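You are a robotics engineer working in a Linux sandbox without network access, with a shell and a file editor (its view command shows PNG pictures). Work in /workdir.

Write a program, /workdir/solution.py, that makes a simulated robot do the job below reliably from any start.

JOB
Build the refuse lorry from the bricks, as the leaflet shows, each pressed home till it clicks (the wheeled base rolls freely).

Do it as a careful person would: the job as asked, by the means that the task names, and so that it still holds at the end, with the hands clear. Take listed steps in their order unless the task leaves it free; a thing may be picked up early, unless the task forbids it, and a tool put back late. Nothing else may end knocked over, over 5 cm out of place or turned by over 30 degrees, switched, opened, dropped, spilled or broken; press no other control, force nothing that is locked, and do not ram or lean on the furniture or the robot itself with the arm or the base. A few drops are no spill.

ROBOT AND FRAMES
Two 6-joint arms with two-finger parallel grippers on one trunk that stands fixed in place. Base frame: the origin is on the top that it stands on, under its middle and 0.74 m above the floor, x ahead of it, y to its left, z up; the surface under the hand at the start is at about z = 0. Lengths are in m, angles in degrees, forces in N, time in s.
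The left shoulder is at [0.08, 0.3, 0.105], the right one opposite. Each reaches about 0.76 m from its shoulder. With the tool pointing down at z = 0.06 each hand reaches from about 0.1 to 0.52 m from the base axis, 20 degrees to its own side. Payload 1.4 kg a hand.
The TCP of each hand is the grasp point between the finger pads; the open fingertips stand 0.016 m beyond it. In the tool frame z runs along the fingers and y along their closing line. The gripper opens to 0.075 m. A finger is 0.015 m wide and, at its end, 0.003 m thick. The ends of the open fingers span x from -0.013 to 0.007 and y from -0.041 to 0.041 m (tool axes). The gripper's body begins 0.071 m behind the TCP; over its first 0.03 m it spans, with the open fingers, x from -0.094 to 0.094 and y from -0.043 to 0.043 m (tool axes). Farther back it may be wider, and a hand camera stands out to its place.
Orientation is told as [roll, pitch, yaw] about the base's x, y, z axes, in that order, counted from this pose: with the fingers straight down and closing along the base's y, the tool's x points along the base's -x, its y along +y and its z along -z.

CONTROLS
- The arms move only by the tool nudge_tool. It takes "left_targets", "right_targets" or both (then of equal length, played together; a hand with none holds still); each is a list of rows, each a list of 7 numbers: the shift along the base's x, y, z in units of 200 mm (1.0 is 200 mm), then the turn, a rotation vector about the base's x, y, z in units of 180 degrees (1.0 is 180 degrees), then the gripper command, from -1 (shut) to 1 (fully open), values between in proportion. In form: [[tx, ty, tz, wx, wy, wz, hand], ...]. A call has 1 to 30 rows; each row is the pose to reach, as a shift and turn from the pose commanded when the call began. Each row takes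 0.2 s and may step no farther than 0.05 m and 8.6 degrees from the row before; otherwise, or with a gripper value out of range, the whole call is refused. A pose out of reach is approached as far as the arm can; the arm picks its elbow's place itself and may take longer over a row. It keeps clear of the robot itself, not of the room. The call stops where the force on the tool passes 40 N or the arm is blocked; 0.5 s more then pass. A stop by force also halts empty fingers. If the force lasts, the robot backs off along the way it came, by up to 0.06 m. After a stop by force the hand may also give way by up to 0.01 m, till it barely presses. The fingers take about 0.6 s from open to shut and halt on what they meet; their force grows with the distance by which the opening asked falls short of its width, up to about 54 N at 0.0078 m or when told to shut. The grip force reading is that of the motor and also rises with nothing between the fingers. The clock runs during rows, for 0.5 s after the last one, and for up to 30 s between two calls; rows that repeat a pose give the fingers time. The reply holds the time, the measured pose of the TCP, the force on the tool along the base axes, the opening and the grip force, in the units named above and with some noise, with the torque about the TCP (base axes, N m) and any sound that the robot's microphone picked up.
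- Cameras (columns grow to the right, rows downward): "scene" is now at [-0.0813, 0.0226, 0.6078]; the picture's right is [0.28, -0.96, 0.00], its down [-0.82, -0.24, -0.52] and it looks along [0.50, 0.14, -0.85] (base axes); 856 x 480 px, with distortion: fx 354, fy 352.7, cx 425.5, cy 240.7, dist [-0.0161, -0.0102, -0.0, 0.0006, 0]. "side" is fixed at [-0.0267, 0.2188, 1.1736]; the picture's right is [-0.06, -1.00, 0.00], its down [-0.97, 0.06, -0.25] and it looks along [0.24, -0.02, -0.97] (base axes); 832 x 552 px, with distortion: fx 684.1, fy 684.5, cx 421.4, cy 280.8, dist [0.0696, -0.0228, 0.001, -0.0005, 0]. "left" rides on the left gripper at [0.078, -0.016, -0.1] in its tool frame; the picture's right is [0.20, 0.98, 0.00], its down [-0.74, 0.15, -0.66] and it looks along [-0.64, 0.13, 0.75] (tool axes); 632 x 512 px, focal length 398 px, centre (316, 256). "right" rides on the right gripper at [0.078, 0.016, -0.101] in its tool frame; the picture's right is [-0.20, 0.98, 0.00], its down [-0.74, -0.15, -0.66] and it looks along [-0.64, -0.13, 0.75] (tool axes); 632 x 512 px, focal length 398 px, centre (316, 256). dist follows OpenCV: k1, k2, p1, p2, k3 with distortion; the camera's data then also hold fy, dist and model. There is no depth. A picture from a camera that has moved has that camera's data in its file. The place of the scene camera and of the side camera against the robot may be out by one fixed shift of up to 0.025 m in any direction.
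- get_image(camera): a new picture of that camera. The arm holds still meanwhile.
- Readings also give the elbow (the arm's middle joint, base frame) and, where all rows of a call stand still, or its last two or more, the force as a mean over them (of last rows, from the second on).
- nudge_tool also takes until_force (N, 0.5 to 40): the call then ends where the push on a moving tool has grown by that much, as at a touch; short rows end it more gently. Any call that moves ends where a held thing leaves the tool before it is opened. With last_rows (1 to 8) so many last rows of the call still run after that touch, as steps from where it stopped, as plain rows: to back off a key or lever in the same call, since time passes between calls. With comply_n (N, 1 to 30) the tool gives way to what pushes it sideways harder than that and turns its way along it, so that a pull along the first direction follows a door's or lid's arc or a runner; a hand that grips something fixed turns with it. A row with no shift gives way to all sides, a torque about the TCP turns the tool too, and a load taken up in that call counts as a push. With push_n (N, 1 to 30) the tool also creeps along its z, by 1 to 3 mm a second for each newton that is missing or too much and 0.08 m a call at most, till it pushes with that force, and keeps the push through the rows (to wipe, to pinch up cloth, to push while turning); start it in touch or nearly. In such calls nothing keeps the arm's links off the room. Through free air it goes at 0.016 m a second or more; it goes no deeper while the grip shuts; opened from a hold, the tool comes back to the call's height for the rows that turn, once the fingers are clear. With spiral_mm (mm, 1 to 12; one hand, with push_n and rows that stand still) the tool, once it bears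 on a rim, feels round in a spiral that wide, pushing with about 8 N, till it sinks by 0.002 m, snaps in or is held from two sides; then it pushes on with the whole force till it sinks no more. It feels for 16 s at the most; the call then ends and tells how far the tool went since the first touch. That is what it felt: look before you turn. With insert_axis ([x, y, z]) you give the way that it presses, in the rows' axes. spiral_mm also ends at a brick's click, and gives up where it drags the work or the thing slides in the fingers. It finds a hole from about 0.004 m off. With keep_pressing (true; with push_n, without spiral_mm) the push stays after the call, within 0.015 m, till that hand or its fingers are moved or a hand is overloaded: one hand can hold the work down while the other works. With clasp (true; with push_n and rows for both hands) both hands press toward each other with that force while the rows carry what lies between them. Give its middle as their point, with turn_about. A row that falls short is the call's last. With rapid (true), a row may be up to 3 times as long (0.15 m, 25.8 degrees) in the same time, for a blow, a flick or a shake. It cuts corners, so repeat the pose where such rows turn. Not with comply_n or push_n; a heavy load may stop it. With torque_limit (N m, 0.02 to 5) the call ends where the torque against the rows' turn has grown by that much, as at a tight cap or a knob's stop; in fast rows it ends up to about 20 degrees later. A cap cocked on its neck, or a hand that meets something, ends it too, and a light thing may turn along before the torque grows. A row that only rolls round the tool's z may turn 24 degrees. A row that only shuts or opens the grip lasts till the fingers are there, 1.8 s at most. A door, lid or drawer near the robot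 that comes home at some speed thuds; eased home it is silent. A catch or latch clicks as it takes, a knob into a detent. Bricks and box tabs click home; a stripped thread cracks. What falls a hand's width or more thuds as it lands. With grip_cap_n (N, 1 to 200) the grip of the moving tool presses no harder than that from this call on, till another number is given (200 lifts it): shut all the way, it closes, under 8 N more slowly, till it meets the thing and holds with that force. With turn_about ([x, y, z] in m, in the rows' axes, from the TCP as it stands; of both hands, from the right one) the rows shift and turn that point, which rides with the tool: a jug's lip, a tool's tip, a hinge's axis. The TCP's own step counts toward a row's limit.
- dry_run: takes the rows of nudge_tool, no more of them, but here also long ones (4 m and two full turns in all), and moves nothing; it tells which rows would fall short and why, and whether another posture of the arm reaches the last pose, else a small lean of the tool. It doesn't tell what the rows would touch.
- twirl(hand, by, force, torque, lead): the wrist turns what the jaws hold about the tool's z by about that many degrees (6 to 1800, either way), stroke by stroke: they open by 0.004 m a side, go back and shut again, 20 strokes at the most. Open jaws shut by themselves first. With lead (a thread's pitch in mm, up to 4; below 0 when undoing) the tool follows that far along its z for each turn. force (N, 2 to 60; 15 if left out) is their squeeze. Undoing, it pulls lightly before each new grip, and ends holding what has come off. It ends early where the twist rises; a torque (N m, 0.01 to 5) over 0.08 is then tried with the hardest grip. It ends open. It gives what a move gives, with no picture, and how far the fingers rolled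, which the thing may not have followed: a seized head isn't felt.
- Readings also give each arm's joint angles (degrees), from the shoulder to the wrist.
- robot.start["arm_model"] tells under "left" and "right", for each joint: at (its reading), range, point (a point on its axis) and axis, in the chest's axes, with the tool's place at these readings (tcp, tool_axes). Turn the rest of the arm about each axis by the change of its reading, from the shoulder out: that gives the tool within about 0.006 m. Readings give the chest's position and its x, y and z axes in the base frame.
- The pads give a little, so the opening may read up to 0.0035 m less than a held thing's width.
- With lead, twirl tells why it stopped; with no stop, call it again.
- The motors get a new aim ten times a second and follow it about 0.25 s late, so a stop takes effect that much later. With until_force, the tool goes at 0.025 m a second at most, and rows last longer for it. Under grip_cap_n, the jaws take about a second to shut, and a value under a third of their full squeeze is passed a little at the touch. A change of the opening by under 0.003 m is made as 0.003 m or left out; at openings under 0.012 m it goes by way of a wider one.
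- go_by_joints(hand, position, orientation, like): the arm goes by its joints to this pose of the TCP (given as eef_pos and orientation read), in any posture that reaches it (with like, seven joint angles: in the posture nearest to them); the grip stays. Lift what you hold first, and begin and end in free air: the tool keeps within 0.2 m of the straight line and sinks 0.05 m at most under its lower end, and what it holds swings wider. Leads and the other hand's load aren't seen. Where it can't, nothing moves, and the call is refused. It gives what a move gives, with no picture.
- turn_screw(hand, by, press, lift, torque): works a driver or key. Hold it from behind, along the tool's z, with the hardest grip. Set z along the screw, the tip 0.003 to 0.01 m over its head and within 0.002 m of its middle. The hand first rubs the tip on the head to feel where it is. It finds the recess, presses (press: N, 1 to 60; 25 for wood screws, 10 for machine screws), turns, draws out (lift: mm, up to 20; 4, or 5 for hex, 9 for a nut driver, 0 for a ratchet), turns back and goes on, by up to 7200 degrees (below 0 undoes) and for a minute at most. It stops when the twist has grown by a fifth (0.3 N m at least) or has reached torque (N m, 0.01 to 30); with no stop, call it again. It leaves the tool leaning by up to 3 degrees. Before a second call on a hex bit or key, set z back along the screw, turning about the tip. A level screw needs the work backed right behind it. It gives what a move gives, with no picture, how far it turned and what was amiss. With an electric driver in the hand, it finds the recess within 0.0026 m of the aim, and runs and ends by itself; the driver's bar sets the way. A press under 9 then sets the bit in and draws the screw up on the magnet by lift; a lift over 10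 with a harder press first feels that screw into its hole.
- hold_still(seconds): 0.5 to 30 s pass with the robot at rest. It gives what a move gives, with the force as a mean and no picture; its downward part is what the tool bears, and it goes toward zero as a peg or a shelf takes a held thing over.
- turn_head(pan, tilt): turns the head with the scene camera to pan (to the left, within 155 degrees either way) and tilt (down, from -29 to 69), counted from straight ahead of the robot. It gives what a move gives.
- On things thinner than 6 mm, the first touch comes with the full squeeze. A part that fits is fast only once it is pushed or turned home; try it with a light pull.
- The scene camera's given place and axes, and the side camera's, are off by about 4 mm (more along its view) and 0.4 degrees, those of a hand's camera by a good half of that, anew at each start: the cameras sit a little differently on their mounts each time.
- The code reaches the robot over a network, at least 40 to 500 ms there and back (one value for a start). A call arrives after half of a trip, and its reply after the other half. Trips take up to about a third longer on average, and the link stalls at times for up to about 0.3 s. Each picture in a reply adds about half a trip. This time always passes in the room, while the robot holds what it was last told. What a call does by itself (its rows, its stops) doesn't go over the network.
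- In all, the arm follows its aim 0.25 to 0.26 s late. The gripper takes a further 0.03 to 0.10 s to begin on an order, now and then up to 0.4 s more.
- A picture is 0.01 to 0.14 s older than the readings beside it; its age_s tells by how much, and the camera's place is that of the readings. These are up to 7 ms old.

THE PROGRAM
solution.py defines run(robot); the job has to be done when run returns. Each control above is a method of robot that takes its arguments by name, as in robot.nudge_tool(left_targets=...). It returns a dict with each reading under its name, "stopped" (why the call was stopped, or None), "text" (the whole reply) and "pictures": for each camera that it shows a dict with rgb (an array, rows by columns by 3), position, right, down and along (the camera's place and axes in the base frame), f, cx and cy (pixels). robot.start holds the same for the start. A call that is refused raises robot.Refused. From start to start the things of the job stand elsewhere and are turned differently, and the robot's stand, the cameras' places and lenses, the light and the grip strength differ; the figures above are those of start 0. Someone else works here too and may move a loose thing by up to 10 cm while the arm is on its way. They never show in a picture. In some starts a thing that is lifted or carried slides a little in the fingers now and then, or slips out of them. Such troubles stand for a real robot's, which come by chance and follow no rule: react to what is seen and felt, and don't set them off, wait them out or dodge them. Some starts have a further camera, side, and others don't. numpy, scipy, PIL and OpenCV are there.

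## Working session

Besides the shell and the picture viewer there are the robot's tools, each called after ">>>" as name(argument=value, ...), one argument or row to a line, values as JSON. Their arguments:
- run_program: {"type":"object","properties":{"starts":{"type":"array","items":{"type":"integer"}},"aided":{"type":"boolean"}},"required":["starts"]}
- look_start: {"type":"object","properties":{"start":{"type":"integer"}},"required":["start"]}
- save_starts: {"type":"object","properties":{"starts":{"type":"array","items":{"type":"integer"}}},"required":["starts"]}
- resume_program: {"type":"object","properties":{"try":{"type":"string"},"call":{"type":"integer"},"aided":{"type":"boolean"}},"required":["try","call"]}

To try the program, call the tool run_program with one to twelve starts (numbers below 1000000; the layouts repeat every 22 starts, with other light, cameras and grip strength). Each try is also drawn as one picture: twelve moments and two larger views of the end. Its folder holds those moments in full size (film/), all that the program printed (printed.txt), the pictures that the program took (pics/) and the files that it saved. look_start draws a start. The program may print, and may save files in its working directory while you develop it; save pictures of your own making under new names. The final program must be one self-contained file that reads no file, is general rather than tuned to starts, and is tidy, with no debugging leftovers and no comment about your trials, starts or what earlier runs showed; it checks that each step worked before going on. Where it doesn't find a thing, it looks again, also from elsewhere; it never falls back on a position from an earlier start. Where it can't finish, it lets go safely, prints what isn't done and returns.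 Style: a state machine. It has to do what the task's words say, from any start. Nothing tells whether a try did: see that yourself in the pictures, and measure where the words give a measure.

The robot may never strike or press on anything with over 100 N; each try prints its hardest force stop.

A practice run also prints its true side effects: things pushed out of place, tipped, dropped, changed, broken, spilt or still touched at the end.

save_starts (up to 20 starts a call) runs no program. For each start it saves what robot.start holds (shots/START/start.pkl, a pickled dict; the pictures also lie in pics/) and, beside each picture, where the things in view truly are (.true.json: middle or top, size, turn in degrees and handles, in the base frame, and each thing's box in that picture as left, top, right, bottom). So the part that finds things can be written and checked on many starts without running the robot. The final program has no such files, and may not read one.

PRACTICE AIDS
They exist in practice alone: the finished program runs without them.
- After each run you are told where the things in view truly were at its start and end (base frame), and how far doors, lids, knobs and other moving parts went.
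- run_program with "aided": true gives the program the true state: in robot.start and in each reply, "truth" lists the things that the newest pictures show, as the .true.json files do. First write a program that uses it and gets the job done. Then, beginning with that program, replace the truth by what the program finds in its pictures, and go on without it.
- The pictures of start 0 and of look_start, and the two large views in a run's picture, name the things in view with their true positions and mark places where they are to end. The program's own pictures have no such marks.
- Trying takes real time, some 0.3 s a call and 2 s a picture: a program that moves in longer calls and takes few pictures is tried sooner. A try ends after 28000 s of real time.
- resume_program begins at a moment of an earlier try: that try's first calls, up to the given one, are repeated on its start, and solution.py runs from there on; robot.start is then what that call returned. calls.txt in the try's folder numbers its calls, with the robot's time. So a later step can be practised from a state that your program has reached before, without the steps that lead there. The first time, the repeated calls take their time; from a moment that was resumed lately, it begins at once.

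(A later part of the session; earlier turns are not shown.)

View /workdir/dev/t.png

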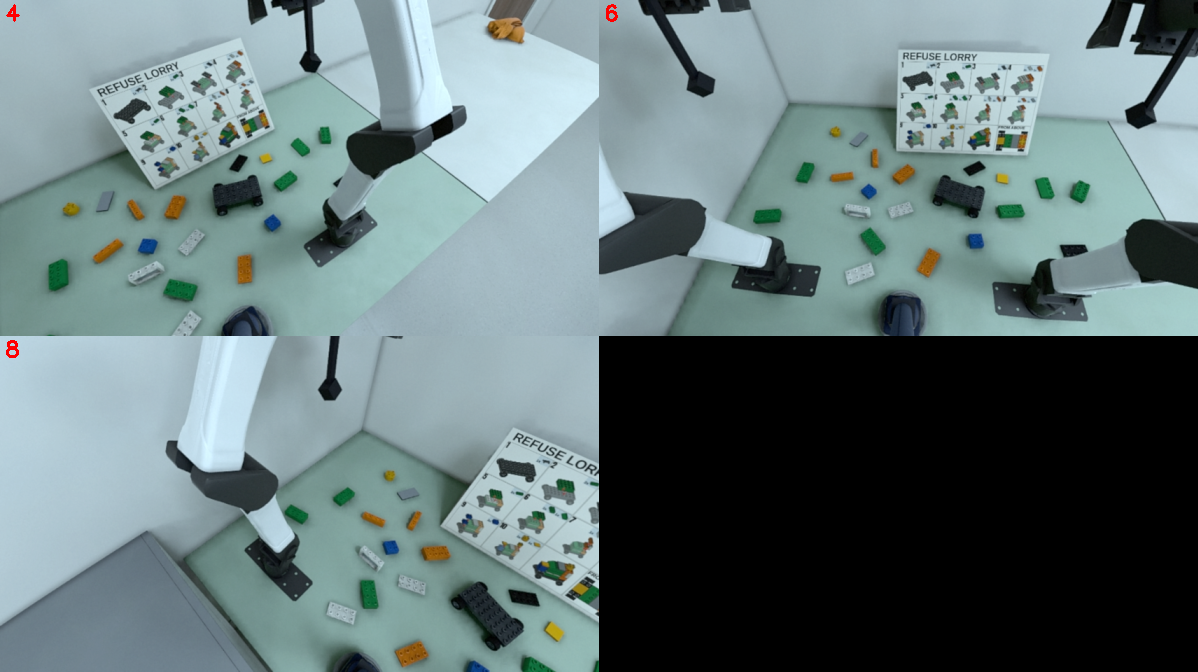

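```bash
cd /workdir; wc -l dev/src/*.py; ls dev runs | head -150
```

```text
   150 dev/src/10_geometry.py
   211 dev/src/20_parts.py
   207 dev/src/30_vision.py
   213 dev/src/40_kinematics.py
    95 dev/src/44_room.py
   305 dev/src/46_world.py
   420 dev/src/50_arm.py
    65 dev/src/60_search.py
   291 dev/src/70_plans.py
   548 dev/src/80_job.py
  2505 total
dev:
bench.py
brief.sh
build.py
clicks.py
debug.py
draw.py
ed.py
exp1.py
exp2.py
exp3.py
exp_blue.py
exp_collect.py
exp_links.py
exp_rooms.py
exp_self.py
exp_self_fit.py
exp_shade.py
exp_stock.py
exph.py
hard.py
lib.py
lost.py
m0.png
m1.png
m2.png
m3.png
old
pair.py
pics.py
presses.py
replay.py
res.py
resumed.py
rooms.pkl
searches.py
self.pkl
shade.pkl
solution_028.py
solution_030.py
solution_034.py
solution_039.py
solution_040.py
src
src_034
src_039
src_040
src_046
src_048
state.py
sweep.pkl
t.png
t2.png
util.py
views.pkl
why.py

runs:
003_start1
004_start1
005_start0
006_start0
006_start3
006_start8
007_start3
008_start9
009_start9
010_start9
011_start9
012_start9
013_start9
014_start9
015_start9
016_start9
017_start9
018_start9
019_start9
020_start9
021_start9
022_start9
023_start9
024_start0
024_start1
024_start12
025_start9
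026_start9
027_start0
027_start12
027_start9
028_start10
028_start12
028_start2
028_start4
028_start5
028_start6
028_start7
028_start9
029_start9
030_start1
030_start10
030_start11
030_start13
030_start14
030_start15
030_start16
030_start17
030_start2
030_start21
030_start6
030_start9
031_start17
032_start11
033_start9
034_start12
034_start14
034_start17
034_start23
034_start25
034_start33
034_start35
034_start38
034_start40
034_start41
034_start42
034_start43
035_start23
036_start23
037_start23
038_start35
039_start12
039_start17
039_start33
039_start35
040_start45
040_start46
040_start47
040_start50
040_start53
040_start57
040_start58
040_start60
040_start62
040_start63
040_start64
040_start65
041_start53
042_start60
043_start60
044_start60
045_start60
```

```bash
cd /workdir; cat dev/src/44_room.py
```

```text
# ---------------------------------------------------------------- the room

class Trouble(Exception):
    """A step did not go as planned."""


class Room:
    """The table, the walls round it, the leaflet and the robot's own fixed parts, from the head's pictures."""

    CELL, SURE = 4 * MM, 8 * MM
    LEAFLET_WIDTH, LEAFLET_DEPTH, LEAFLET_HEIGHT = 0.42, 0.149, 0.257
    BINS_HEIGHT = 0.22

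    def __init__(self, views, feet):
        self.views, self.feet = views, feet
        self.doubt = 30 * MM
        self.plates = [box((-0.036, -0.101, 0), (0.036, 0.101, 0.01)).moved(shift(*foot[:2])) for foot in feet]
        self.mast = [box((-0.045, -0.045, 0), (0.045, 0.045, 0.09)), box((-0.03, -0.03, 0), (0.03, 0.03, 0.6)),
                     box((-0.17, -0.1, 0.5), (0.06, 0.1, 0.75))]
        self.measure()

    def is_table(self, points):
        return np.any([view.sample(view.colours["table"], points) for view in self.views], axis=0)

    def measure(self):
        axis = np.arange(-1.2, 1.2, self.CELL)
        grid = np.dstack(np.meshgrid(axis, axis, indexing="ij") + (np.zeros((len(axis),) * 2),))
        mask = cv2.morphologyEx(self.is_table(grid).astype(np.uint8), cv2.MORPH_OPEN, np.ones((4, 4)))
        _, labels, stats, _ = cv2.connectedComponentsWithStats(mask)
        largest = 1 + stats[1:, cv2.CC_STAT_AREA].argmax()
        points = grid[labels == largest]
        turn = wrap(cv2.minAreaRect(points[:, :2].astype(np.float32))[2] * DEG, np.pi / 2)
        self.frame = flat(0, 0, turn)
        self.low, self.high = np.percentile(apply(inv(self.frame), points), [0.1, 99.9], axis=0)
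        self.fixtures = self.walls() + [self.find_leaflet()]

    def walls(self):
        """The edges away from the robot count as walls; behind the left arm stand bins, higher than the table."""
        own = apply(inv(self.frame), self.feet)
        walls = [box((-2, 0, -2), (self.low[0], 2, self.BINS_HEIGHT)).moved(self.frame)]
        for axis, sign in itertools.product((0, 1), (-1, 1)):
            edge = (self.high if sign > 0 else self.low)[axis]
            if sign > 0 or own[:, axis].min() - edge > 0.25:
                low, high = np.full(3, -2.0), np.full(3, 2.0)
                (low if sign > 0 else high)[axis] = edge
                walls.append(box(low, high).moved(self.frame))
        return walls

    def on_table(self, points, inset=0.0):
        local = apply(inv(self.frame), points)[..., :2]
        return ((local > self.low[:2] + inset) & (local < self.high[:2] - inset)).all(-1)

    def is_open(self, points, margin=0.0):
        """Which of these points on the table have nothing fixed within the margin."""
        fixed = Obstacles((self.fixtures + self.plates + self.mast, margin))
        level = points.reshape(-1, 3) * [1, 1, 0] + 5 * MM * UP
        return self.on_table(points, margin) & (fixed.distance(level) > 0).reshape(points.shape[:-1])

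    def find_leaflet(self):
        """Its foot is the stretch of its width that has the table before it and hides the table behind it."""
        xs, ys = np.arange(0.15, 1.0, self.CELL), np.arange(-1.0, 1.0, self.CELL)
        grid = np.dstack(np.meshgrid(xs, ys, indexing="ij") + (np.zeros((len(xs), len(ys))),))
        span = int(self.LEAFLET_WIDTH / self.CELL)
        best = (-1, None)
        for turn in np.arange(-30, 30.1, 1.0) * DEG:
            points = grid @ rz(turn).T
            table = self.is_table(points)
            hidden = ~table & self.on_table(points, 0.01)
            step = cv2.blur((table[:-2] & hidden[2:]).astype(np.float32), (span, 2))
            i, j = np.unravel_index(step.argmax(), step.shape)
            best = max(best, (step[i, j], pose(rz(turn), points[i + 1, j])), key=lambda found: found[0])
        if best[0] < 0.35:
            raise Trouble("the leaflet is not in sight")
        half = self.LEAFLET_WIDTH / 2 + 10 * MM
        side = [(-10 * MM, 0), (self.LEAFLET_DEPTH - 10 * MM, self.LEAFLET_HEIGHT), (0.3, self.LEAFLET_HEIGHT), (0.3, 0)]
        return Solid([(x, y, z) for x, z in side for y in (-half, half)]).moved(best[1])

    def register(self, things):
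        """Shifts the head's camera so that the bright parts fall on their colours, then measures anew."""
        bright = [thing for thing in things if thing.kind.colour not in ("dark", "pale")]
        if len(bright) < 5:
            return
        steps = np.arange(-33, 34, 3) * MM
        shifts = np.array(list(itertools.product(steps, repeat=3)))
        votes = np.zeros(len(shifts))
        for view, colour in itertools.product(self.views, {thing.kind.colour for thing in bright}):
            soft = cv2.GaussianBlur(view.colours[colour].astype(np.float32), (0, 0), 5)
            for thing in (thing for thing in bright if thing.kind.colour == colour):
                votes += view.sample(soft, apply(thing.place(), UP * thing.kind.height * 0.6) - shifts)
        for view in self.views:
            view.camera = shift(*shifts[votes.argmax()]) @ view.camera
        self.doubt = self.SURE
        self.measure()
```

```bash
cd /workdir; cat dev/src/30_vision.py; cat dev/exp_rooms.py; cat dev/state.py; ls runs/048_start122 runs/048_start122/pics | head -40
```

```text
# ---------------------------------------------------------------- fitting shapes to pictures

class Fit:
    """A shape's pose in a camera's frame, what the picture tells of it, and how well the edges agree."""

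    def __init__(self, seen, information=np.zeros((6, 6)), tension=np.zeros(6), score=0.0, count=0, share=0.0):
        self.seen, self.information, self.tension = seen, information, tension
        self.score, self.count, self.share = score, count, share

    def evidence(self):
        return self.count * (self.score - 0.5)

    def pull(self, expected):
        """The picture's own measure of the way from an expected pose, times the information."""
        return self.tension + self.information @ log6(inv(expected) @ self.seen)


def camera_pose(picture):
    u, _, v = np.linalg.svd(np.c_[picture["right"], picture["down"], picture["along"]])
    return pose(u @ v, picture["position"])


def grown(mask, pixels):
    return cv2.dilate(mask.astype(np.uint8), np.ones((2 * pixels + 1,) * 2)) > 0


class View:
    """One picture, free of distortion, with the means to tell its colours and fit shapes to its edges."""

    MARGIN = 100

    def __init__(self, picture):
        self.focal = picture["f"]
        self.centre = np.array([picture["cx"], picture["cy"]]) - 0.5
        self.rgb = np.ascontiguousarray(picture["rgb"])
        self.height, self.width = self.rgb.shape[:2]
        if picture.get("dist") is not None:
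            ideal = np.array([[self.focal, 0, self.centre[0]], [0, self.focal, self.centre[1]], [0, 0, 1]])
            real = ideal.copy()
            real[1, 1] = picture.get("fy", self.focal)
            self.rgb = cv2.undistort(self.rgb, real, np.array(picture["dist"], float), None, ideal)
        self.camera = camera_pose(picture)
        self.smooth = cv2.GaussianBlur(self.rgb.astype(np.float32), (0, 0), 0.7) + 25
        self.last_row = self.height - 4
        self.screens = []

    def project(self, points):
        return points[..., :2] / np.maximum(points[..., 2:], 1e-3) * self.focal + self.centre

    def rays(self, pixels):
        pixels = np.asarray(pixels, float)
        return np.concatenate([(pixels - self.centre) / self.focal, np.ones_like(pixels[..., :1])], -1)

    def on_level(self, pixels, z=0.0):
        rays = self.rays(pixels) @ self.camera[:3, :3].T
        return self.camera[:3, 3] + rays * (z - self.camera[2, 3]) / np.minimum(rays[..., 2:], -1e-3)

    def sample(self, image, points, camera=None):
        """The image's values where it shows these points of the room; 0 for points out of view."""
        pixels = self.project(apply(inv(self.camera if camera is None else camera), points))
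        inside = (pixels >= 0).all(-1) & (pixels < [self.width - 1, self.last_row]).all(-1)
        pixels = np.round(pixels * inside[..., None]).astype(int)
        return image[pixels[..., 1], pixels[..., 0]] * inside

    def outline(self, points):
        return cv2.convexHull(np.clip(self.project(points), -2000, 2000).round().astype(np.int32))

    def silhouette(self, points):
        """The mask of the hull of some points in the camera's frame."""
        mask = np.zeros((self.height, self.width), np.uint8)
        return cv2.fillConvexPoly(mask, self.outline(points), 1) > 0

    @cached_property
    def colours(self):
        """A mask for each colour, told by how it differs from the pale green of the table."""
        red, green, blue = cv2.split(np.log(cv2.GaussianBlur(self.smooth, (0, 0), 0.8) - 17))
        traits = [green - (red + blue) / 2, red - blue, red - green, (red + green + blue) / 3]
        likely = ((traits[0] > 0.05) & (traits[0] < 0.2) & (traits[3] > 4.2))[::4, ::4]
        usual = [np.median(trait[::4, ::4][likely]) for trait in traits] if likely.sum() > 200 else [0.1, 0, -0.1, 5]
        tint, warmth, redness, light = (trait - np.float32(value) for trait, value in zip(traits, usual))
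        warm, cold = warmth > 0.6, (warmth < -0.5) & (warmth < redness - 0.3)
        orange = warm & (redness - 0.1 > 0.24 * warmth)
        verdant = (tint > 0.25) & ~warm & ~cold
        plain = ((tint < -0.032) | (light < -1.1)) & ~grown(warm | cold | verdant, 2)
        return {"orange": orange, "yellow": warm & ~orange, "blue": cold, "green": verdant, "plain": plain,
                "black": plain & (light < -1.65),
                "table": (tint > -0.05) & (tint < 0.15) & (np.abs(warmth) < 0.3) & (light > -1.1)}

    def shade(self, mask):
        """Dark or pale. Glare can make a black part's top look white, but never its sides and hollows."""
        return "dark" if self.colours["black"][mask].mean() > 0.03 else "pale"

    @cached_property
    def unscreened(self):
        """The mask of what the hand, and what it holds, leave open."""
        hidden = np.zeros((self.height, self.width), bool)
        hidden[self.last_row:] = True
        for solid in self.screens:
            hidden |= self.silhouette(solid.corners)
        return ~grown(hidden, 14)

    def visible(self, shape, seen, screens=()):
        """The samples of a shape that nothing screens, and how many face the camera in all."""
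        eye = inv(seen)[:3, 3]
        index = np.arange(len(shape.points))
        for solid in shape.solids:
            index = index[~solid.hides(shape.points[index], eye, -0.15 * MM)]
        if shape.studs:
            index = index[~behind_studs(shape.points[index], np.array(shape.studs), eye)]
        facing = len(index)
        pixels = self.project(apply(seen, shape.points[index]))
        index = index[(pixels > 3).all(1) & (pixels < [self.width - 4, self.last_row]).all(1)]
        for solid in list(self.screens) + list(screens):
            index = index[~solid.hides(apply(seen, shape.points[index]), np.zeros(3), 1 * MM)]
        return index, facing

    def edges_near(self, shape, index, seen, reach):
        """For each sample: its point, the edge's normal, the way to the nearest edge, and its strength."""
        points = apply(seen, shape.points[index])
        pixels = self.project(points)
        along = unit(self.project(points + shape.tangents[index] @ seen[:3, :3].T * 1e-4) - pixels)
        normals = np.c_[-along[:, 1], along[:, 0]]
        brighter = self.project(points + shape.brighter[index] @ seen[:3, :3].T * 1e-4) - pixels
        sign = np.sign((brighter * normals).sum(1))[:, None]
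        steps = np.arange(-reach - 1, reach + 1.01, 0.5)
        grid = (pixels[:, None] + steps[None, :, None] * normals[:, None]).astype(np.float32)
        profile = cv2.remap(self.smooth, grid[..., 0], grid[..., 1], cv2.INTER_CUBIC, borderMode=cv2.BORDER_REPLICATE)
        profile /= profile.mean(1, keepdims=True)
        change, steps = profile[:, 2:] - profile[:, :-2], steps[1:-1]
        slope = np.where(sign != 0, np.maximum(change.sum(2) * sign / 3 ** 0.5, 0), np.linalg.norm(change, axis=2))
        peaks = (slope[:, 1:-1] >= slope[:, :-2]) & (slope[:, 1:-1] > slope[:, 2:])
        merit = peaks * np.sqrt(slope[:, 1:-1]) * np.exp(-(steps[1:-1] / reach) ** 2)
        best, row = merit.argmax(1) + 1, np.arange(len(index))
        before, top, after = slope[row, best - 1], slope[row, best], slope[row, best + 1]
        strength = (merit.max(1) > 0) * top ** 2 / (top ** 2 + 0.05 ** 2)
        offset = steps[best] + 0.25 * (before - after) / np.minimum(before - 2 * top + after, -1e-6)
        return points, normals, np.where(strength > 0, offset, 0), strength

    def fit(self, shape, seen, expected, spread, screens=(), reaches=(5, 4, 3, 2, 2)):
        """Pulls a shape from a first pose on to the picture's edges, given an expected pose and its covariance."""
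        weight = np.linalg.inv(spread)
        for turn, reach in enumerate(reaches):
            if turn in (0, len(reaches) - 2):
                index, facing = self.visible(shape, seen, screens)
                if len(index) < 25:
                    return Fit(seen)
            points, normals, offset, strength = self.edges_near(shape, index, seen, reach)
            pull = np.c_[normals, -(normals * points[:, :2]).sum(1) / points[:, 2]] * self.focal / points[:, 2:]
            pull = pull @ seen[:3, :3]
            J = np.c_[pull, np.cross(shape.points[index], pull)]
            step, home = np.zeros(6), log6(inv(seen) @ expected)
            for _ in range(3):
                trust = 0.25 * strength / (1 + ((offset - J @ step) / (0.25 * reach)) ** 2)
                information = J.T @ (J * trust[:, None])
                step = np.linalg.solve(information + weight, J.T @ (trust * offset) + weight @ home)
            seen = seen @ exp6(step)
        score = np.mean(strength * np.exp(-((offset - J @ step) / 1.2) ** 2))
        return Fit(seen, information, weight @ (step - home), score, len(index), len(index) / facing)

    @cached_property
    def edge_maps(self):
        """Edge strength in eight directions, at half size and with a blank margin."""
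        tone = np.log(self.smooth)
        gx, gy = cv2.Sobel(tone, -1, 1, 0) / 8, cv2.Sobel(tone, -1, 0, 1) / 8
        xx, xy, yy = (np.einsum("ijk,ijk->ij", a, b) for a, b in ((gx, gx), (gx, gy), (gy, gy)))
        scale = 1 / (xx + yy + 0.04 ** 2)
        cos, sin, total = (xx - yy) * scale, 2 * xy * scale, (xx + yy) * scale
        maps = []
        for a in np.arange(8, dtype=np.float32) * np.float32(np.pi / 4):
            strength = np.maximum(cos * np.cos(a) + sin * np.sin(a) - 0.3 * total, 0) / 0.7
            strength = cv2.dilate(strength, np.ones((3, 3)))
            maps.append(np.pad(cv2.resize(strength, None, fx=0.5, fy=0.5, interpolation=cv2.INTER_AREA), self.MARGIN))
        return np.array(maps, np.float32)

    def slide(self, shape, seen, reach, screens=()):
        """Slides a shape across the picture, up to reach pixels, to where it covers most edges."""
        radius = int(min(reach, 180) / 2)
        index, _ = self.visible(shape, seen, screens)
        if len(index) < 25:
            return 0.0, seen
        index = index[np.linspace(0, len(index) - 1, min(300, len(index))).astype(int)]
        points = apply(seen, shape.points[index])
        pixels = self.project(points)
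        along = self.project(points + shape.tangents[index] @ seen[:3, :3].T * 1e-4) - pixels
        bins = np.round(np.arctan2(along[:, 0], -along[:, 1]) / (np.pi / 8)).astype(int) % 8
        size = 2 * radius + 1
        votes = np.zeros((size, size), np.float32)
        for b, (u, v) in zip(bins, np.round((pixels - 0.5) / 2).astype(int) + self.MARGIN - radius):
            votes += self.edge_maps[b, v:v + size, u:u + size]
        v, u = np.unravel_index(votes.argmax(), votes.shape)
        middle = pixels.mean(0)
        old, new = unit(self.rays(middle)), unit(self.rays(middle + 2 * np.array([u - radius, v - radius])))
        return votes.max() / len(index), exp6(np.r_[0, 0, 0, np.cross(old, new)]) @ seen


def behind_studs(points, tops, eye):
    """Which points the studs with these tops hide from the eye."""
    rays = eye - points
    rise = np.maximum(rays[:, 2:], 1e-6)
    low = np.maximum((tops[:, 2] - STUD - points[:, 2:]) / rise, 0)
    high = (tops[:, 2] - points[:, 2:]) / rise
    gap = tops[None, :, :2] - points[:, None, :2]
    nearest = (gap * rays[:, None, :2]).sum(2) / ((rays[:, :2] ** 2).sum(1, keepdims=True) + 1e-12)
    miss = gap - np.clip(nearest, low, np.maximum(high, low))[..., None] * rays[:, None, :2]
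    return (((miss ** 2).sum(2) < STUD_OUTER ** 2) & (high * rise > 0.3 * MM)).any(1)
import sys;sys.path.insert(0,'dev')
from replay import *
import bench
np.set_printoptions(precision=3,suppress=True,linewidth=200)
out={}
for s in range(22):
    S=pickle.load(open(f'shots/{s}/start.pkl','rb'));w=World()
    views=[View(S['pictures'][c]) for c in('scene',)]
    try:
        room=Room(views,[np.array([.06,.3,.105]),np.array([.06,-.3,.105])])
        room.register([Thing(w.estimate,bench.NAMES[t['name']],flat(*t['centre'][:2],t['yaw']*DEG)) for t in truth(s)])
    except Trouble as e: print(s,e);continue
    c=room.fixtures[-1].corners;mid=(c[0]+c[1])/2;yaw=bearing(c[1]-c[0])/DEG-90
    print(s,room.low[:2],room.high[:2],round(flat_terms(room.frame)[2]/DEG,1),'leaflet',mid[:2],round(yaw),'base',truth(s)[0]['centre'][:2])
    out[s]=(room.low,room.high,mid,yaw)
pickle.dump(out,open('dev/rooms.pkl','wb'))
"""load a saved Job state offline: from state import *; name,j=load('039_start35',637)"""
import sys,os,pickle,gzip;sys.path.insert(0,os.path.dirname(__file__))
import lib;from lib import *
np.set_printoptions(precision=2,suppress=True,linewidth=200)
lib.note=print
def show(T): return np.r_[T[:3,3]/MM,rotvec(T[:3,:3])/DEG].round(1)
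lib.show=show
def load(run,call,robot=None):
    fixed=KINDS+LEAFLET+[k.shape for k in KINDS]
    class U(pickle.Unpickler):
        def persistent_load(s,p): return robot if p=='robot' else fixed[p]
        def find_class(s,m,n): return getattr(lib,n) if m in('lorry_mod','solution','__main__') else super().find_class(m,n)
    return U(gzip.open(f'/workdir/runs/{run}/state_{call}.pkl','rb')).load()
runs/048_start122:
calls.txt
film
film.png
notes.txt
pics
printed.txt
solution.py
start.pkl
state_176.pkl
state_336.pkl
state_353.pkl

runs/048_start122/pics:
000_left.json
000_left.png
000_right.json
000_right.png
000_scene.json
000_scene.png
000_side.json
000_side.png
006_scene.json
006_scene.png
008_scene.json
008_scene.png
010_scene.json
010_scene.png
```

```bash
cd /workdir; head -30 runs/048_start122/notes.txt; head -20 runs/048_start122/calls.txt | cut -c1-200; cat dev/replay.py; sed -n 1,110p dev/src/80_job.py
```

```text
[0] > view_room 0
[8] > search 2
[9] !! nudge_tool ['t: 21.6', "left joints allow a turn about the tool's z of: [120.0, -120.0]", 'stops so far: 1, the hardest at 40 N', 'stopped in row 8 (left hand): the force on the tool passed its limit at 40 N (the readings are from after the stop); the commanded pose is now the measured one']
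[9] reaches: the left arm fell short: stopped in row 8 (left hand): the force on the tool passed its limit at 40 N (the readings are from after the stop); the commanded pose is now the measured one
[11] !! nudge_tool ['t: 24.8', "left joints allow a turn about the tool's z of: [110.0, -130.0]", 'stops so far: 2, the hardest at 48 N', 'stopped in row 6 (left hand): the force on the tool passed its limit at 48 N (the readings are from after the stop); the commanded pose is now the measured one']
[11] reaches: the left arm fell short: stopped in row 6 (left hand): the force on the tool passed its limit at 48 N (the readings are from after the stop); the commanded pose is now the measured one
[13] !! nudge_tool ['t: 28.6', "left joints allow a turn about the tool's z of: [90.0, -150.0]", 'stops so far: 3, the hardest at 48 N', 'stopped in row 8 (left hand): the force on the tool passed its limit at 48 N (the readings are from after the stop); the commanded pose is now the measured one']
[13] reaches: the left arm fell short: stopped in row 8 (left hand): the force on the tool passed its limit at 48 N (the readings are from after the stop); the commanded pose is now the measured one
[15] !! nudge_tool ['t: 32.1', "left joints allow a turn about the tool's z of: [100.0, -140.0]", 'the left forearm leant on something, up to 40 N', 'hardest press of base, trunk or arm so far: 34 N', 'stops so far: 4, the hardest at 48 N', 'stopped in row 7 (left hand): the arm was blocked (hand on something outside); the commanded pose is now the measured one']
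[15] reaches: the left arm fell short: stopped in row 7 (left hand): the arm was blocked (hand on something outside); the commanded pose is now the measured one
[17] !! nudge_tool ['t: 35.2', "left joints allow a turn about the tool's z of: [90.0, -160.0]", 'the left forearm leant on something, up to 48 N', 'hardest press of base, trunk or arm so far: 39 N', 'stops so far: 5, the hardest at 48 N', 'stopped in row 5 (left hand): the arm was blocked (forearm on something outside); the commanded pose is now the measured one']
[17] reaches: the left arm fell short: stopped in row 5 (left hand): the arm was blocked (forearm on something outside); the commanded pose is now the measured one
[19] !! nudge_tool ['t: 39.3', "left joints allow a turn about the tool's z of: [90.0, -160.0]", 'the left forearm leant on something, up to 19 N', 'hardest press of base, trunk or arm so far: 39 N', 'stops so far: 6, the hardest at 48 N', 'stopped in row 9 (left hand): the force on the tool passed its limit at 42 N (the readings are from after the stop); the commanded pose is now the measured one']
[19] reaches: the left arm fell short: stopped in row 9 (left hand): the force on the tool passed its limit at 42 N (the readings are from after the stop); the commanded pose is now the measured one
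[21] !! nudge_tool ['t: 42.1', "left joints allow a turn about the tool's z of: [80.0, -170.0]", 'the left forearm leant on something, up to 37 N', 'hardest press of base, trunk or arm so far: 39 N', 'stops so far: 7, the hardest at 48 N', 'stopped in row 4 (left hand): the arm was blocked (forearm on something outside); the commanded pose is now the measured one']
[21] reaches: the left arm fell short: stopped in row 4 (left hand): the arm was blocked (forearm on something outside); the commanded pose is now the measured one
[22] !! go_by_joints ['t: 43.0', 'the left forearm leant on something, up to 9 N', 'hardest press of base, trunk or arm so far: 39 N', 'stops so far: 8, the hardest at 48 N', 'stopped (left hand): the force on the tool passed its limit at 40 N (the readings are from after the stop); the commanded pose is now the measured one']
[23] !! nudge_tool ['t: 47.4', "left joints allow a turn about the tool's z of: [120.0, -130.0]", 'the left forearm leant on something, up to 11 N', 'hardest press of base, trunk or arm so far: 39 N', 'stops so far: 9, the hardest at 48 N', 'stopped in row 17 (left hand): the force on the tool passed its limit at 43 N (the readings are from after the stop); the commanded pose is now the measured one']
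[23] reaches: the left arm fell short: stopped in row 17 (left hand): the force on the tool passed its limit at 43 N (the readings are from after the stop); the commanded pose is now the measured one
[25] !! nudge_tool ['t: 51.2', "left joints allow a turn about the tool's z of: [130.0, -120.0]", 'the left forearm leant on something, up to 39 N', 'hardest press of base, trunk or arm so far: 39 N', 'stops so far: 10, the hardest at 48 N', 'stopped in row 8 (left hand): the arm was blocked (forearm on something outside); the commanded pose is now the measured one']
[25] reaches: the left arm fell short: stopped in row 8 (left hand): the arm was blocked (forearm on something outside); the commanded pose is now the measured one
[27] !! nudge_tool ['t: 55.9', "left joints allow a turn about the tool's z of: [170.0, -80.0]", 'the left forearm leant on something, up to 45 N', 'hardest press of base, trunk or arm so far: 44 N', 'stops so far: 11, the hardest at 48 N', 'stopped in row 13 (left hand): the arm was blocked (forearm on something outside); the commanded pose is now the measured one']
[27] reaches: the left arm fell short: stopped in row 13 (left hand): the arm was blocked (forearm on something outside); the commanded pose is now the measured one
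[29] !! nudge_tool ['t: 59.9', "left joints allow a turn about the tool's z of: [150.0, -100.0]", 'the left forearm leant on something, up to 16 N', 'hardest press of base, trunk or arm so far: 44 N', 'stops so far: 12, the hardest at 48 N', 'stopped in row 9 (left hand): the arm was blocked (hand on something outside); the commanded pose is now the measured one']
[29] reaches: the left arm fell short: stopped in row 9 (left hand): the arm was blocked (hand on something outside); the commanded pose is now the measured one
[31] !! nudge_tool ['t: 63.2', "left joints allow a turn about the tool's z of: [0.0, 0.0]", 'the left forearm leant on something, up to 36 N', 'hardest press of base, trunk or arm so far: 44 N', 'stops so far: 13, the hardest at 48 N', 'stopped in row 7 (left hand): the arm was blocked (forearm on something outside); the commanded pose is now the measured one']
[31] reaches: the left arm fell short: stopped in row 7 (left hand): the arm was blocked (forearm on something outside); the commanded pose is now the measured one
[33] !! nudge_tool ['t: 66.3', "left joints allow a turn about the tool's z of: [0.0, 0.0]", 'the left forearm leant on something, up to 48 N', 'hardest press of base, trunk or arm so far: 46 N', 'stops so far: 14, the hardest at 48 N', 'stopped in row 5 (left hand): the arm was blocked (forearm on something outside); the commanded pose is now the measured one']
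[33] reaches: the left arm fell short: stopped in row 5 (left hand): the arm was blocked (forearm on something outside); the commanded pose is now the measured one
[36] !! nudge_tool ['t: 70.7', "left joints allow a turn about the tool's z of: [0.0, 0.0]", 'the left forearm leant on something, up to 46 N', 'hardest press of base, trunk or arm so far: 46 N', 'stops so far: 15, the hardest at 48 N', 'stopped in row 5 (left hand): the arm was blocked (forearm on something outside); the commanded pose is now the measured one']
1 5.1 s nudge_tool
2 10.4 s nudge_tool
3 12.2 s turn_head
4 12.6 s get_image
5 14.6 s turn_head
6 15.0 s get_image
7 17.0 s turn_head
8 17.4 s get_image
9 21.6 s nudge_tool
10 22.8 s go_by_joints
11 24.8 s nudge_tool
12 25.9 s go_by_joints
13 28.6 s nudge_tool
14 29.7 s go_by_joints
15 32.1 s nudge_tool
16 33.2 s go_by_joints
17 35.2 s nudge_tool
18 36.4 s go_by_joints
19 39.3 s nudge_tool
20 40.4 s go_by_joints
import sys,os;sys.path.insert(0,os.path.dirname(__file__));from pics import *
import time,re
class Cam:
    def __init__(s,p): s.p=p
    def get_image(s,camera): return {'pictures':{camera:s.p}}
def start_of(run):
    f=run+'/start.pkl'
    if os.path.exists(f): return pickle.load(open(f,'rb'))
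    return pickle.load(open(f"shots/{int(run.split('start')[1])}/start.pkl",'rb'))
def rebuild(run,last=None,verbose=False,skip=()):
    """replays the pictures of a run up to a call (default: the end of study_base)"""
    class Rb: start=start_of(run)
    if last is None: last=int(re.search(r'\[(\d+)\] > decide',open(run+'/notes.txt').read())[1])
    w=World();L,R=Arm(Rb,'left',w),Arm(Rb,'right',w);L.other,R.other=R,L;A=dict(left=L,right=R);P=pics(run)
    w.room=Room([View(load(P[n])) for n in sorted(P) if 'scene' in P[n]][:3],[L.foot,R.foot]);w.unseen=1.0*w.room.is_open(w.cells,8*MM);views={}
    for n in sorted(P):
        side=P[n].split('_')[-1][:-4]
        if n>last or side not in A or n in skip: continue
        a=A[side];a.robot=Cam(load(P[n]));v=a.look();old=set(w.things);w.survey(v);views[n]=v
        if verbose: print(n,side,(a.q/DEG).round(),'+',[t.kind.name for t in w.things if t not in old],'-',[t.kind.name for t in old if t not in w.things])
    w.room.register(w.things)
    return w,L,R,views
def truth(s):
    return json.load(open(f'shots/{s%22}/pics/000_scene.true.json'))['things']
def plan_picture(w,k=420,extra=()):
    X,Y=np.meshgrid(np.arange(0.85,-0.2,-1/k),np.arange(0.95,-0.8,-1/k),indexing='ij');P=np.dstack([X,Y,0*X]);im=np.zeros(X.shape+(3,),np.uint8)
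    for v in w.room.views:
        x=np.dstack([v.sample(v.rgb[...,c],P) for c in range(3)]);im=np.where(x.sum(2,keepdims=True)>0,x,im).astype(np.uint8)
    px=lambda p:(np.c_[(0.95-p[:,1])*k,(0.85-p[:,0])*k]).astype(np.int32)
    for s in w.room.fixtures+w.room.plates: cv2.polylines(im,[cv2.convexHull(px(s.corners))],True,(255,0,0),1)
    for t in w.things:
        for s in t.bulk(): cv2.polylines(im,[cv2.convexHull(px(s.corners))],True,(255,0,255),1)
    return im
if __name__=='__main__':
    ims=[]
    for path in sys.argv[1:]:
        w,L,R,views=rebuild(path);s=int(re.search(r'start(\d+)',path)[1]);E=[]
        for t in truth(s):
            x=min(w.things,key=lambda x:np.linalg.norm(x.middle()[:2]-t['centre'][:2]));e=(x.middle()[:2]-t['centre'][:2])/MM;E.append(np.linalg.norm(e))
            if E[-1]>6: print('  ',t['name'],x.kind.name,e)
        print(path,len(w.things),'err',np.mean(E).round(1),np.max(E).round(1))
        for a in(L,R):
            i=a.calibration.index;m=w.estimate.mean[i];sd=np.sqrt(np.diag(w.estimate.covariance))[i]
            print('  ',m[:9]/DEG,'shift',m[15:18]/MM,'lean',m[18:20]/DEG,'+-',sd[18:20]/DEG,'mount',m[20:23]/MM,'+-',sd[20:23]/MM)
        ims.append(plan_picture(w))
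    sheet(ims,2,'dev/t.png')


# ---------------------------------------------------------------- the job, as a state machine

class Job:
    """Each state is a method that does one step, checks it and returns the next state."""

    HOVER = STUD + 5 * MM
    TRIMS = np.array([(0, 0), (0, 0.3), (0.6, 0), (-0.5, 0), (0, 0), (0.6, -0.6), (1.2, 0.3), (0, 0.8)]) * MM
    PATIENCE = 25

    def __init__(self, robot):
        self.robot, self.world = robot, World()
        self.arms = [Arm(robot, side, self.world) for side in ("left", "right")]
        self.arms[0].other, self.arms[1].other = self.arms[::-1]
        self.scouts, self.planner, self.lorry, self.errand = None, None, None, None
        self.to_do = list(LEAFLET)
        self.site_ready = self.unchecked = False
        self.setbacks = self.errands = self.presses = self.snags = 0
        self.stoop, self.spots, self.excused = 0.0, None, 0

    def run(self, state):
        while state is not None:
            try:
                state = state()
            except Exception as trouble:
                print(f"{state.__name__}: {trouble}")
                note(*([] if isinstance(trouble, Trouble) else [__import__("traceback").format_exc()]))
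                self.setbacks += 1
                state = self.recover if self.setbacks < self.PATIENCE else self.give_up
        for slot in self.to_do:
            print(f"Not done: step {slot.step}, {slot.kind.name}.")
        if self.unheard() > 0:
            print(f"Not sure: {self.unheard()} of the parts built in gave no click.")

    # Getting to know the table.

    def view_room(self):
        for arm in self.arms:
            arm.follow(joint_path([arm.q, tucked(arm.q[0]), PARKED]))
        views = []
        for pan in (-35, 5, 45):
            self.robot.turn_head(pan=pan + 9 * (self.setbacks % 4), tilt=52 - 4 * (self.setbacks % 3))
            views.append(View(self.robot.get_image(camera="scene")["pictures"]["scene"]))
        world = self.world
        world.room = Room(views, [arm.foot for arm in self.arms])
        bare = np.any([view.sample(~grown(~view.colours["table"], 2), world.cells) for view in views], axis=0)
        world.unseen = np.where(bare, 0.15, 1.0) * world.room.is_open(world.cells, 8 * MM)
        self.scouts = [Scout(arm) for arm in self.arms]
        return self.search

    def search(self):
        self.scouts.sort(key=lambda scout: scout.arm.is_parked())
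        for _ in range(60):
            if not self.world.missing():
                return self.study_base if self.planner is None else self.decide
            if self.world.room.doubt > Room.SURE and len(self.world.things) > 14:
                self.world.room.register(self.world.things)
            (gain, q), (other_gain, other_q) = (scout.best() for scout in self.scouts)
            if other_gain > 4 * gain:
                self.scouts.reverse()
                gain, q = other_gain, other_q
            if gain < 0.3:
                self.world.doubt(np.zeros(3), 2.0)
                self.world.fallen.update(self.world.missing())
                continue
            self.scouts[0].visit(q)
        raise Trouble("not found: " + ", ".join(kind.name for kind in self.world.missing()))

    def study_base(self):
        """The arm nearer to the base builds; it looks at the base from all sides to learn its own errors."""
        self.lorry = next(thing for thing in self.world.things if thing.kind is BASE)
        self.world.base_found = True
        arm = min(self.arms, key=lambda arm: np.linalg.norm(self.lorry.middle() - arm.foot))
        self.world.room.register(self.world.things)
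        arm.other.park()
        for angles in ((0, -10, 0), (-50, -25, 15), (-95, -8, -15), (40, -30, -15), (95, -8, 15)):
            q = arm.vantage(self.lorry.middle() + DECK * UP, *angles)
            if q is not None and arm.reaches(q):
                self.world.survey(arm.look())
        self.planner = Planner(self.world, arm)
        return self.decide

    # Deciding what comes next.

    def decide(self):
        planner, self.errand, self.world.wary = self.planner, None, World.WARY
        if self.world.lost_lorry is not None:
            return self.search
        if self.unchecked:
            return self.inspect
        if self.site_ready and self.spots_to_tamp():
            return self.tamp
        if not self.to_do:
            return self.finish
        if self.world.missing():
            return self.search
        self.errands += 1
        if self.errands > 2 * self.PATIENCE or self.snags > 2:
            return self.give_up
        if self.lorry.shape is BASE.shape and abs(planner.facing(self.lorry.spot())) > np.pi / 2:
            self.lorry.put(self.lorry.place() @ flat(0, 0, np.pi), Thing.LOOSE / 10)
        if self.site_ready and not (abs(planner.facing(self.lorry.spot())) < 35 * DEG
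                                    and planner.serves(self.lorry.spot(), self.to_do[:1], -5 * MM)):
            self.site_ready, planner.site = False, None
        if not self.site_ready:
            return self.prepare_site
        planner.site = self.lorry.spot()
        self.errand = planner.fetch(self.to_do[0].kind)
        return self.reach
```

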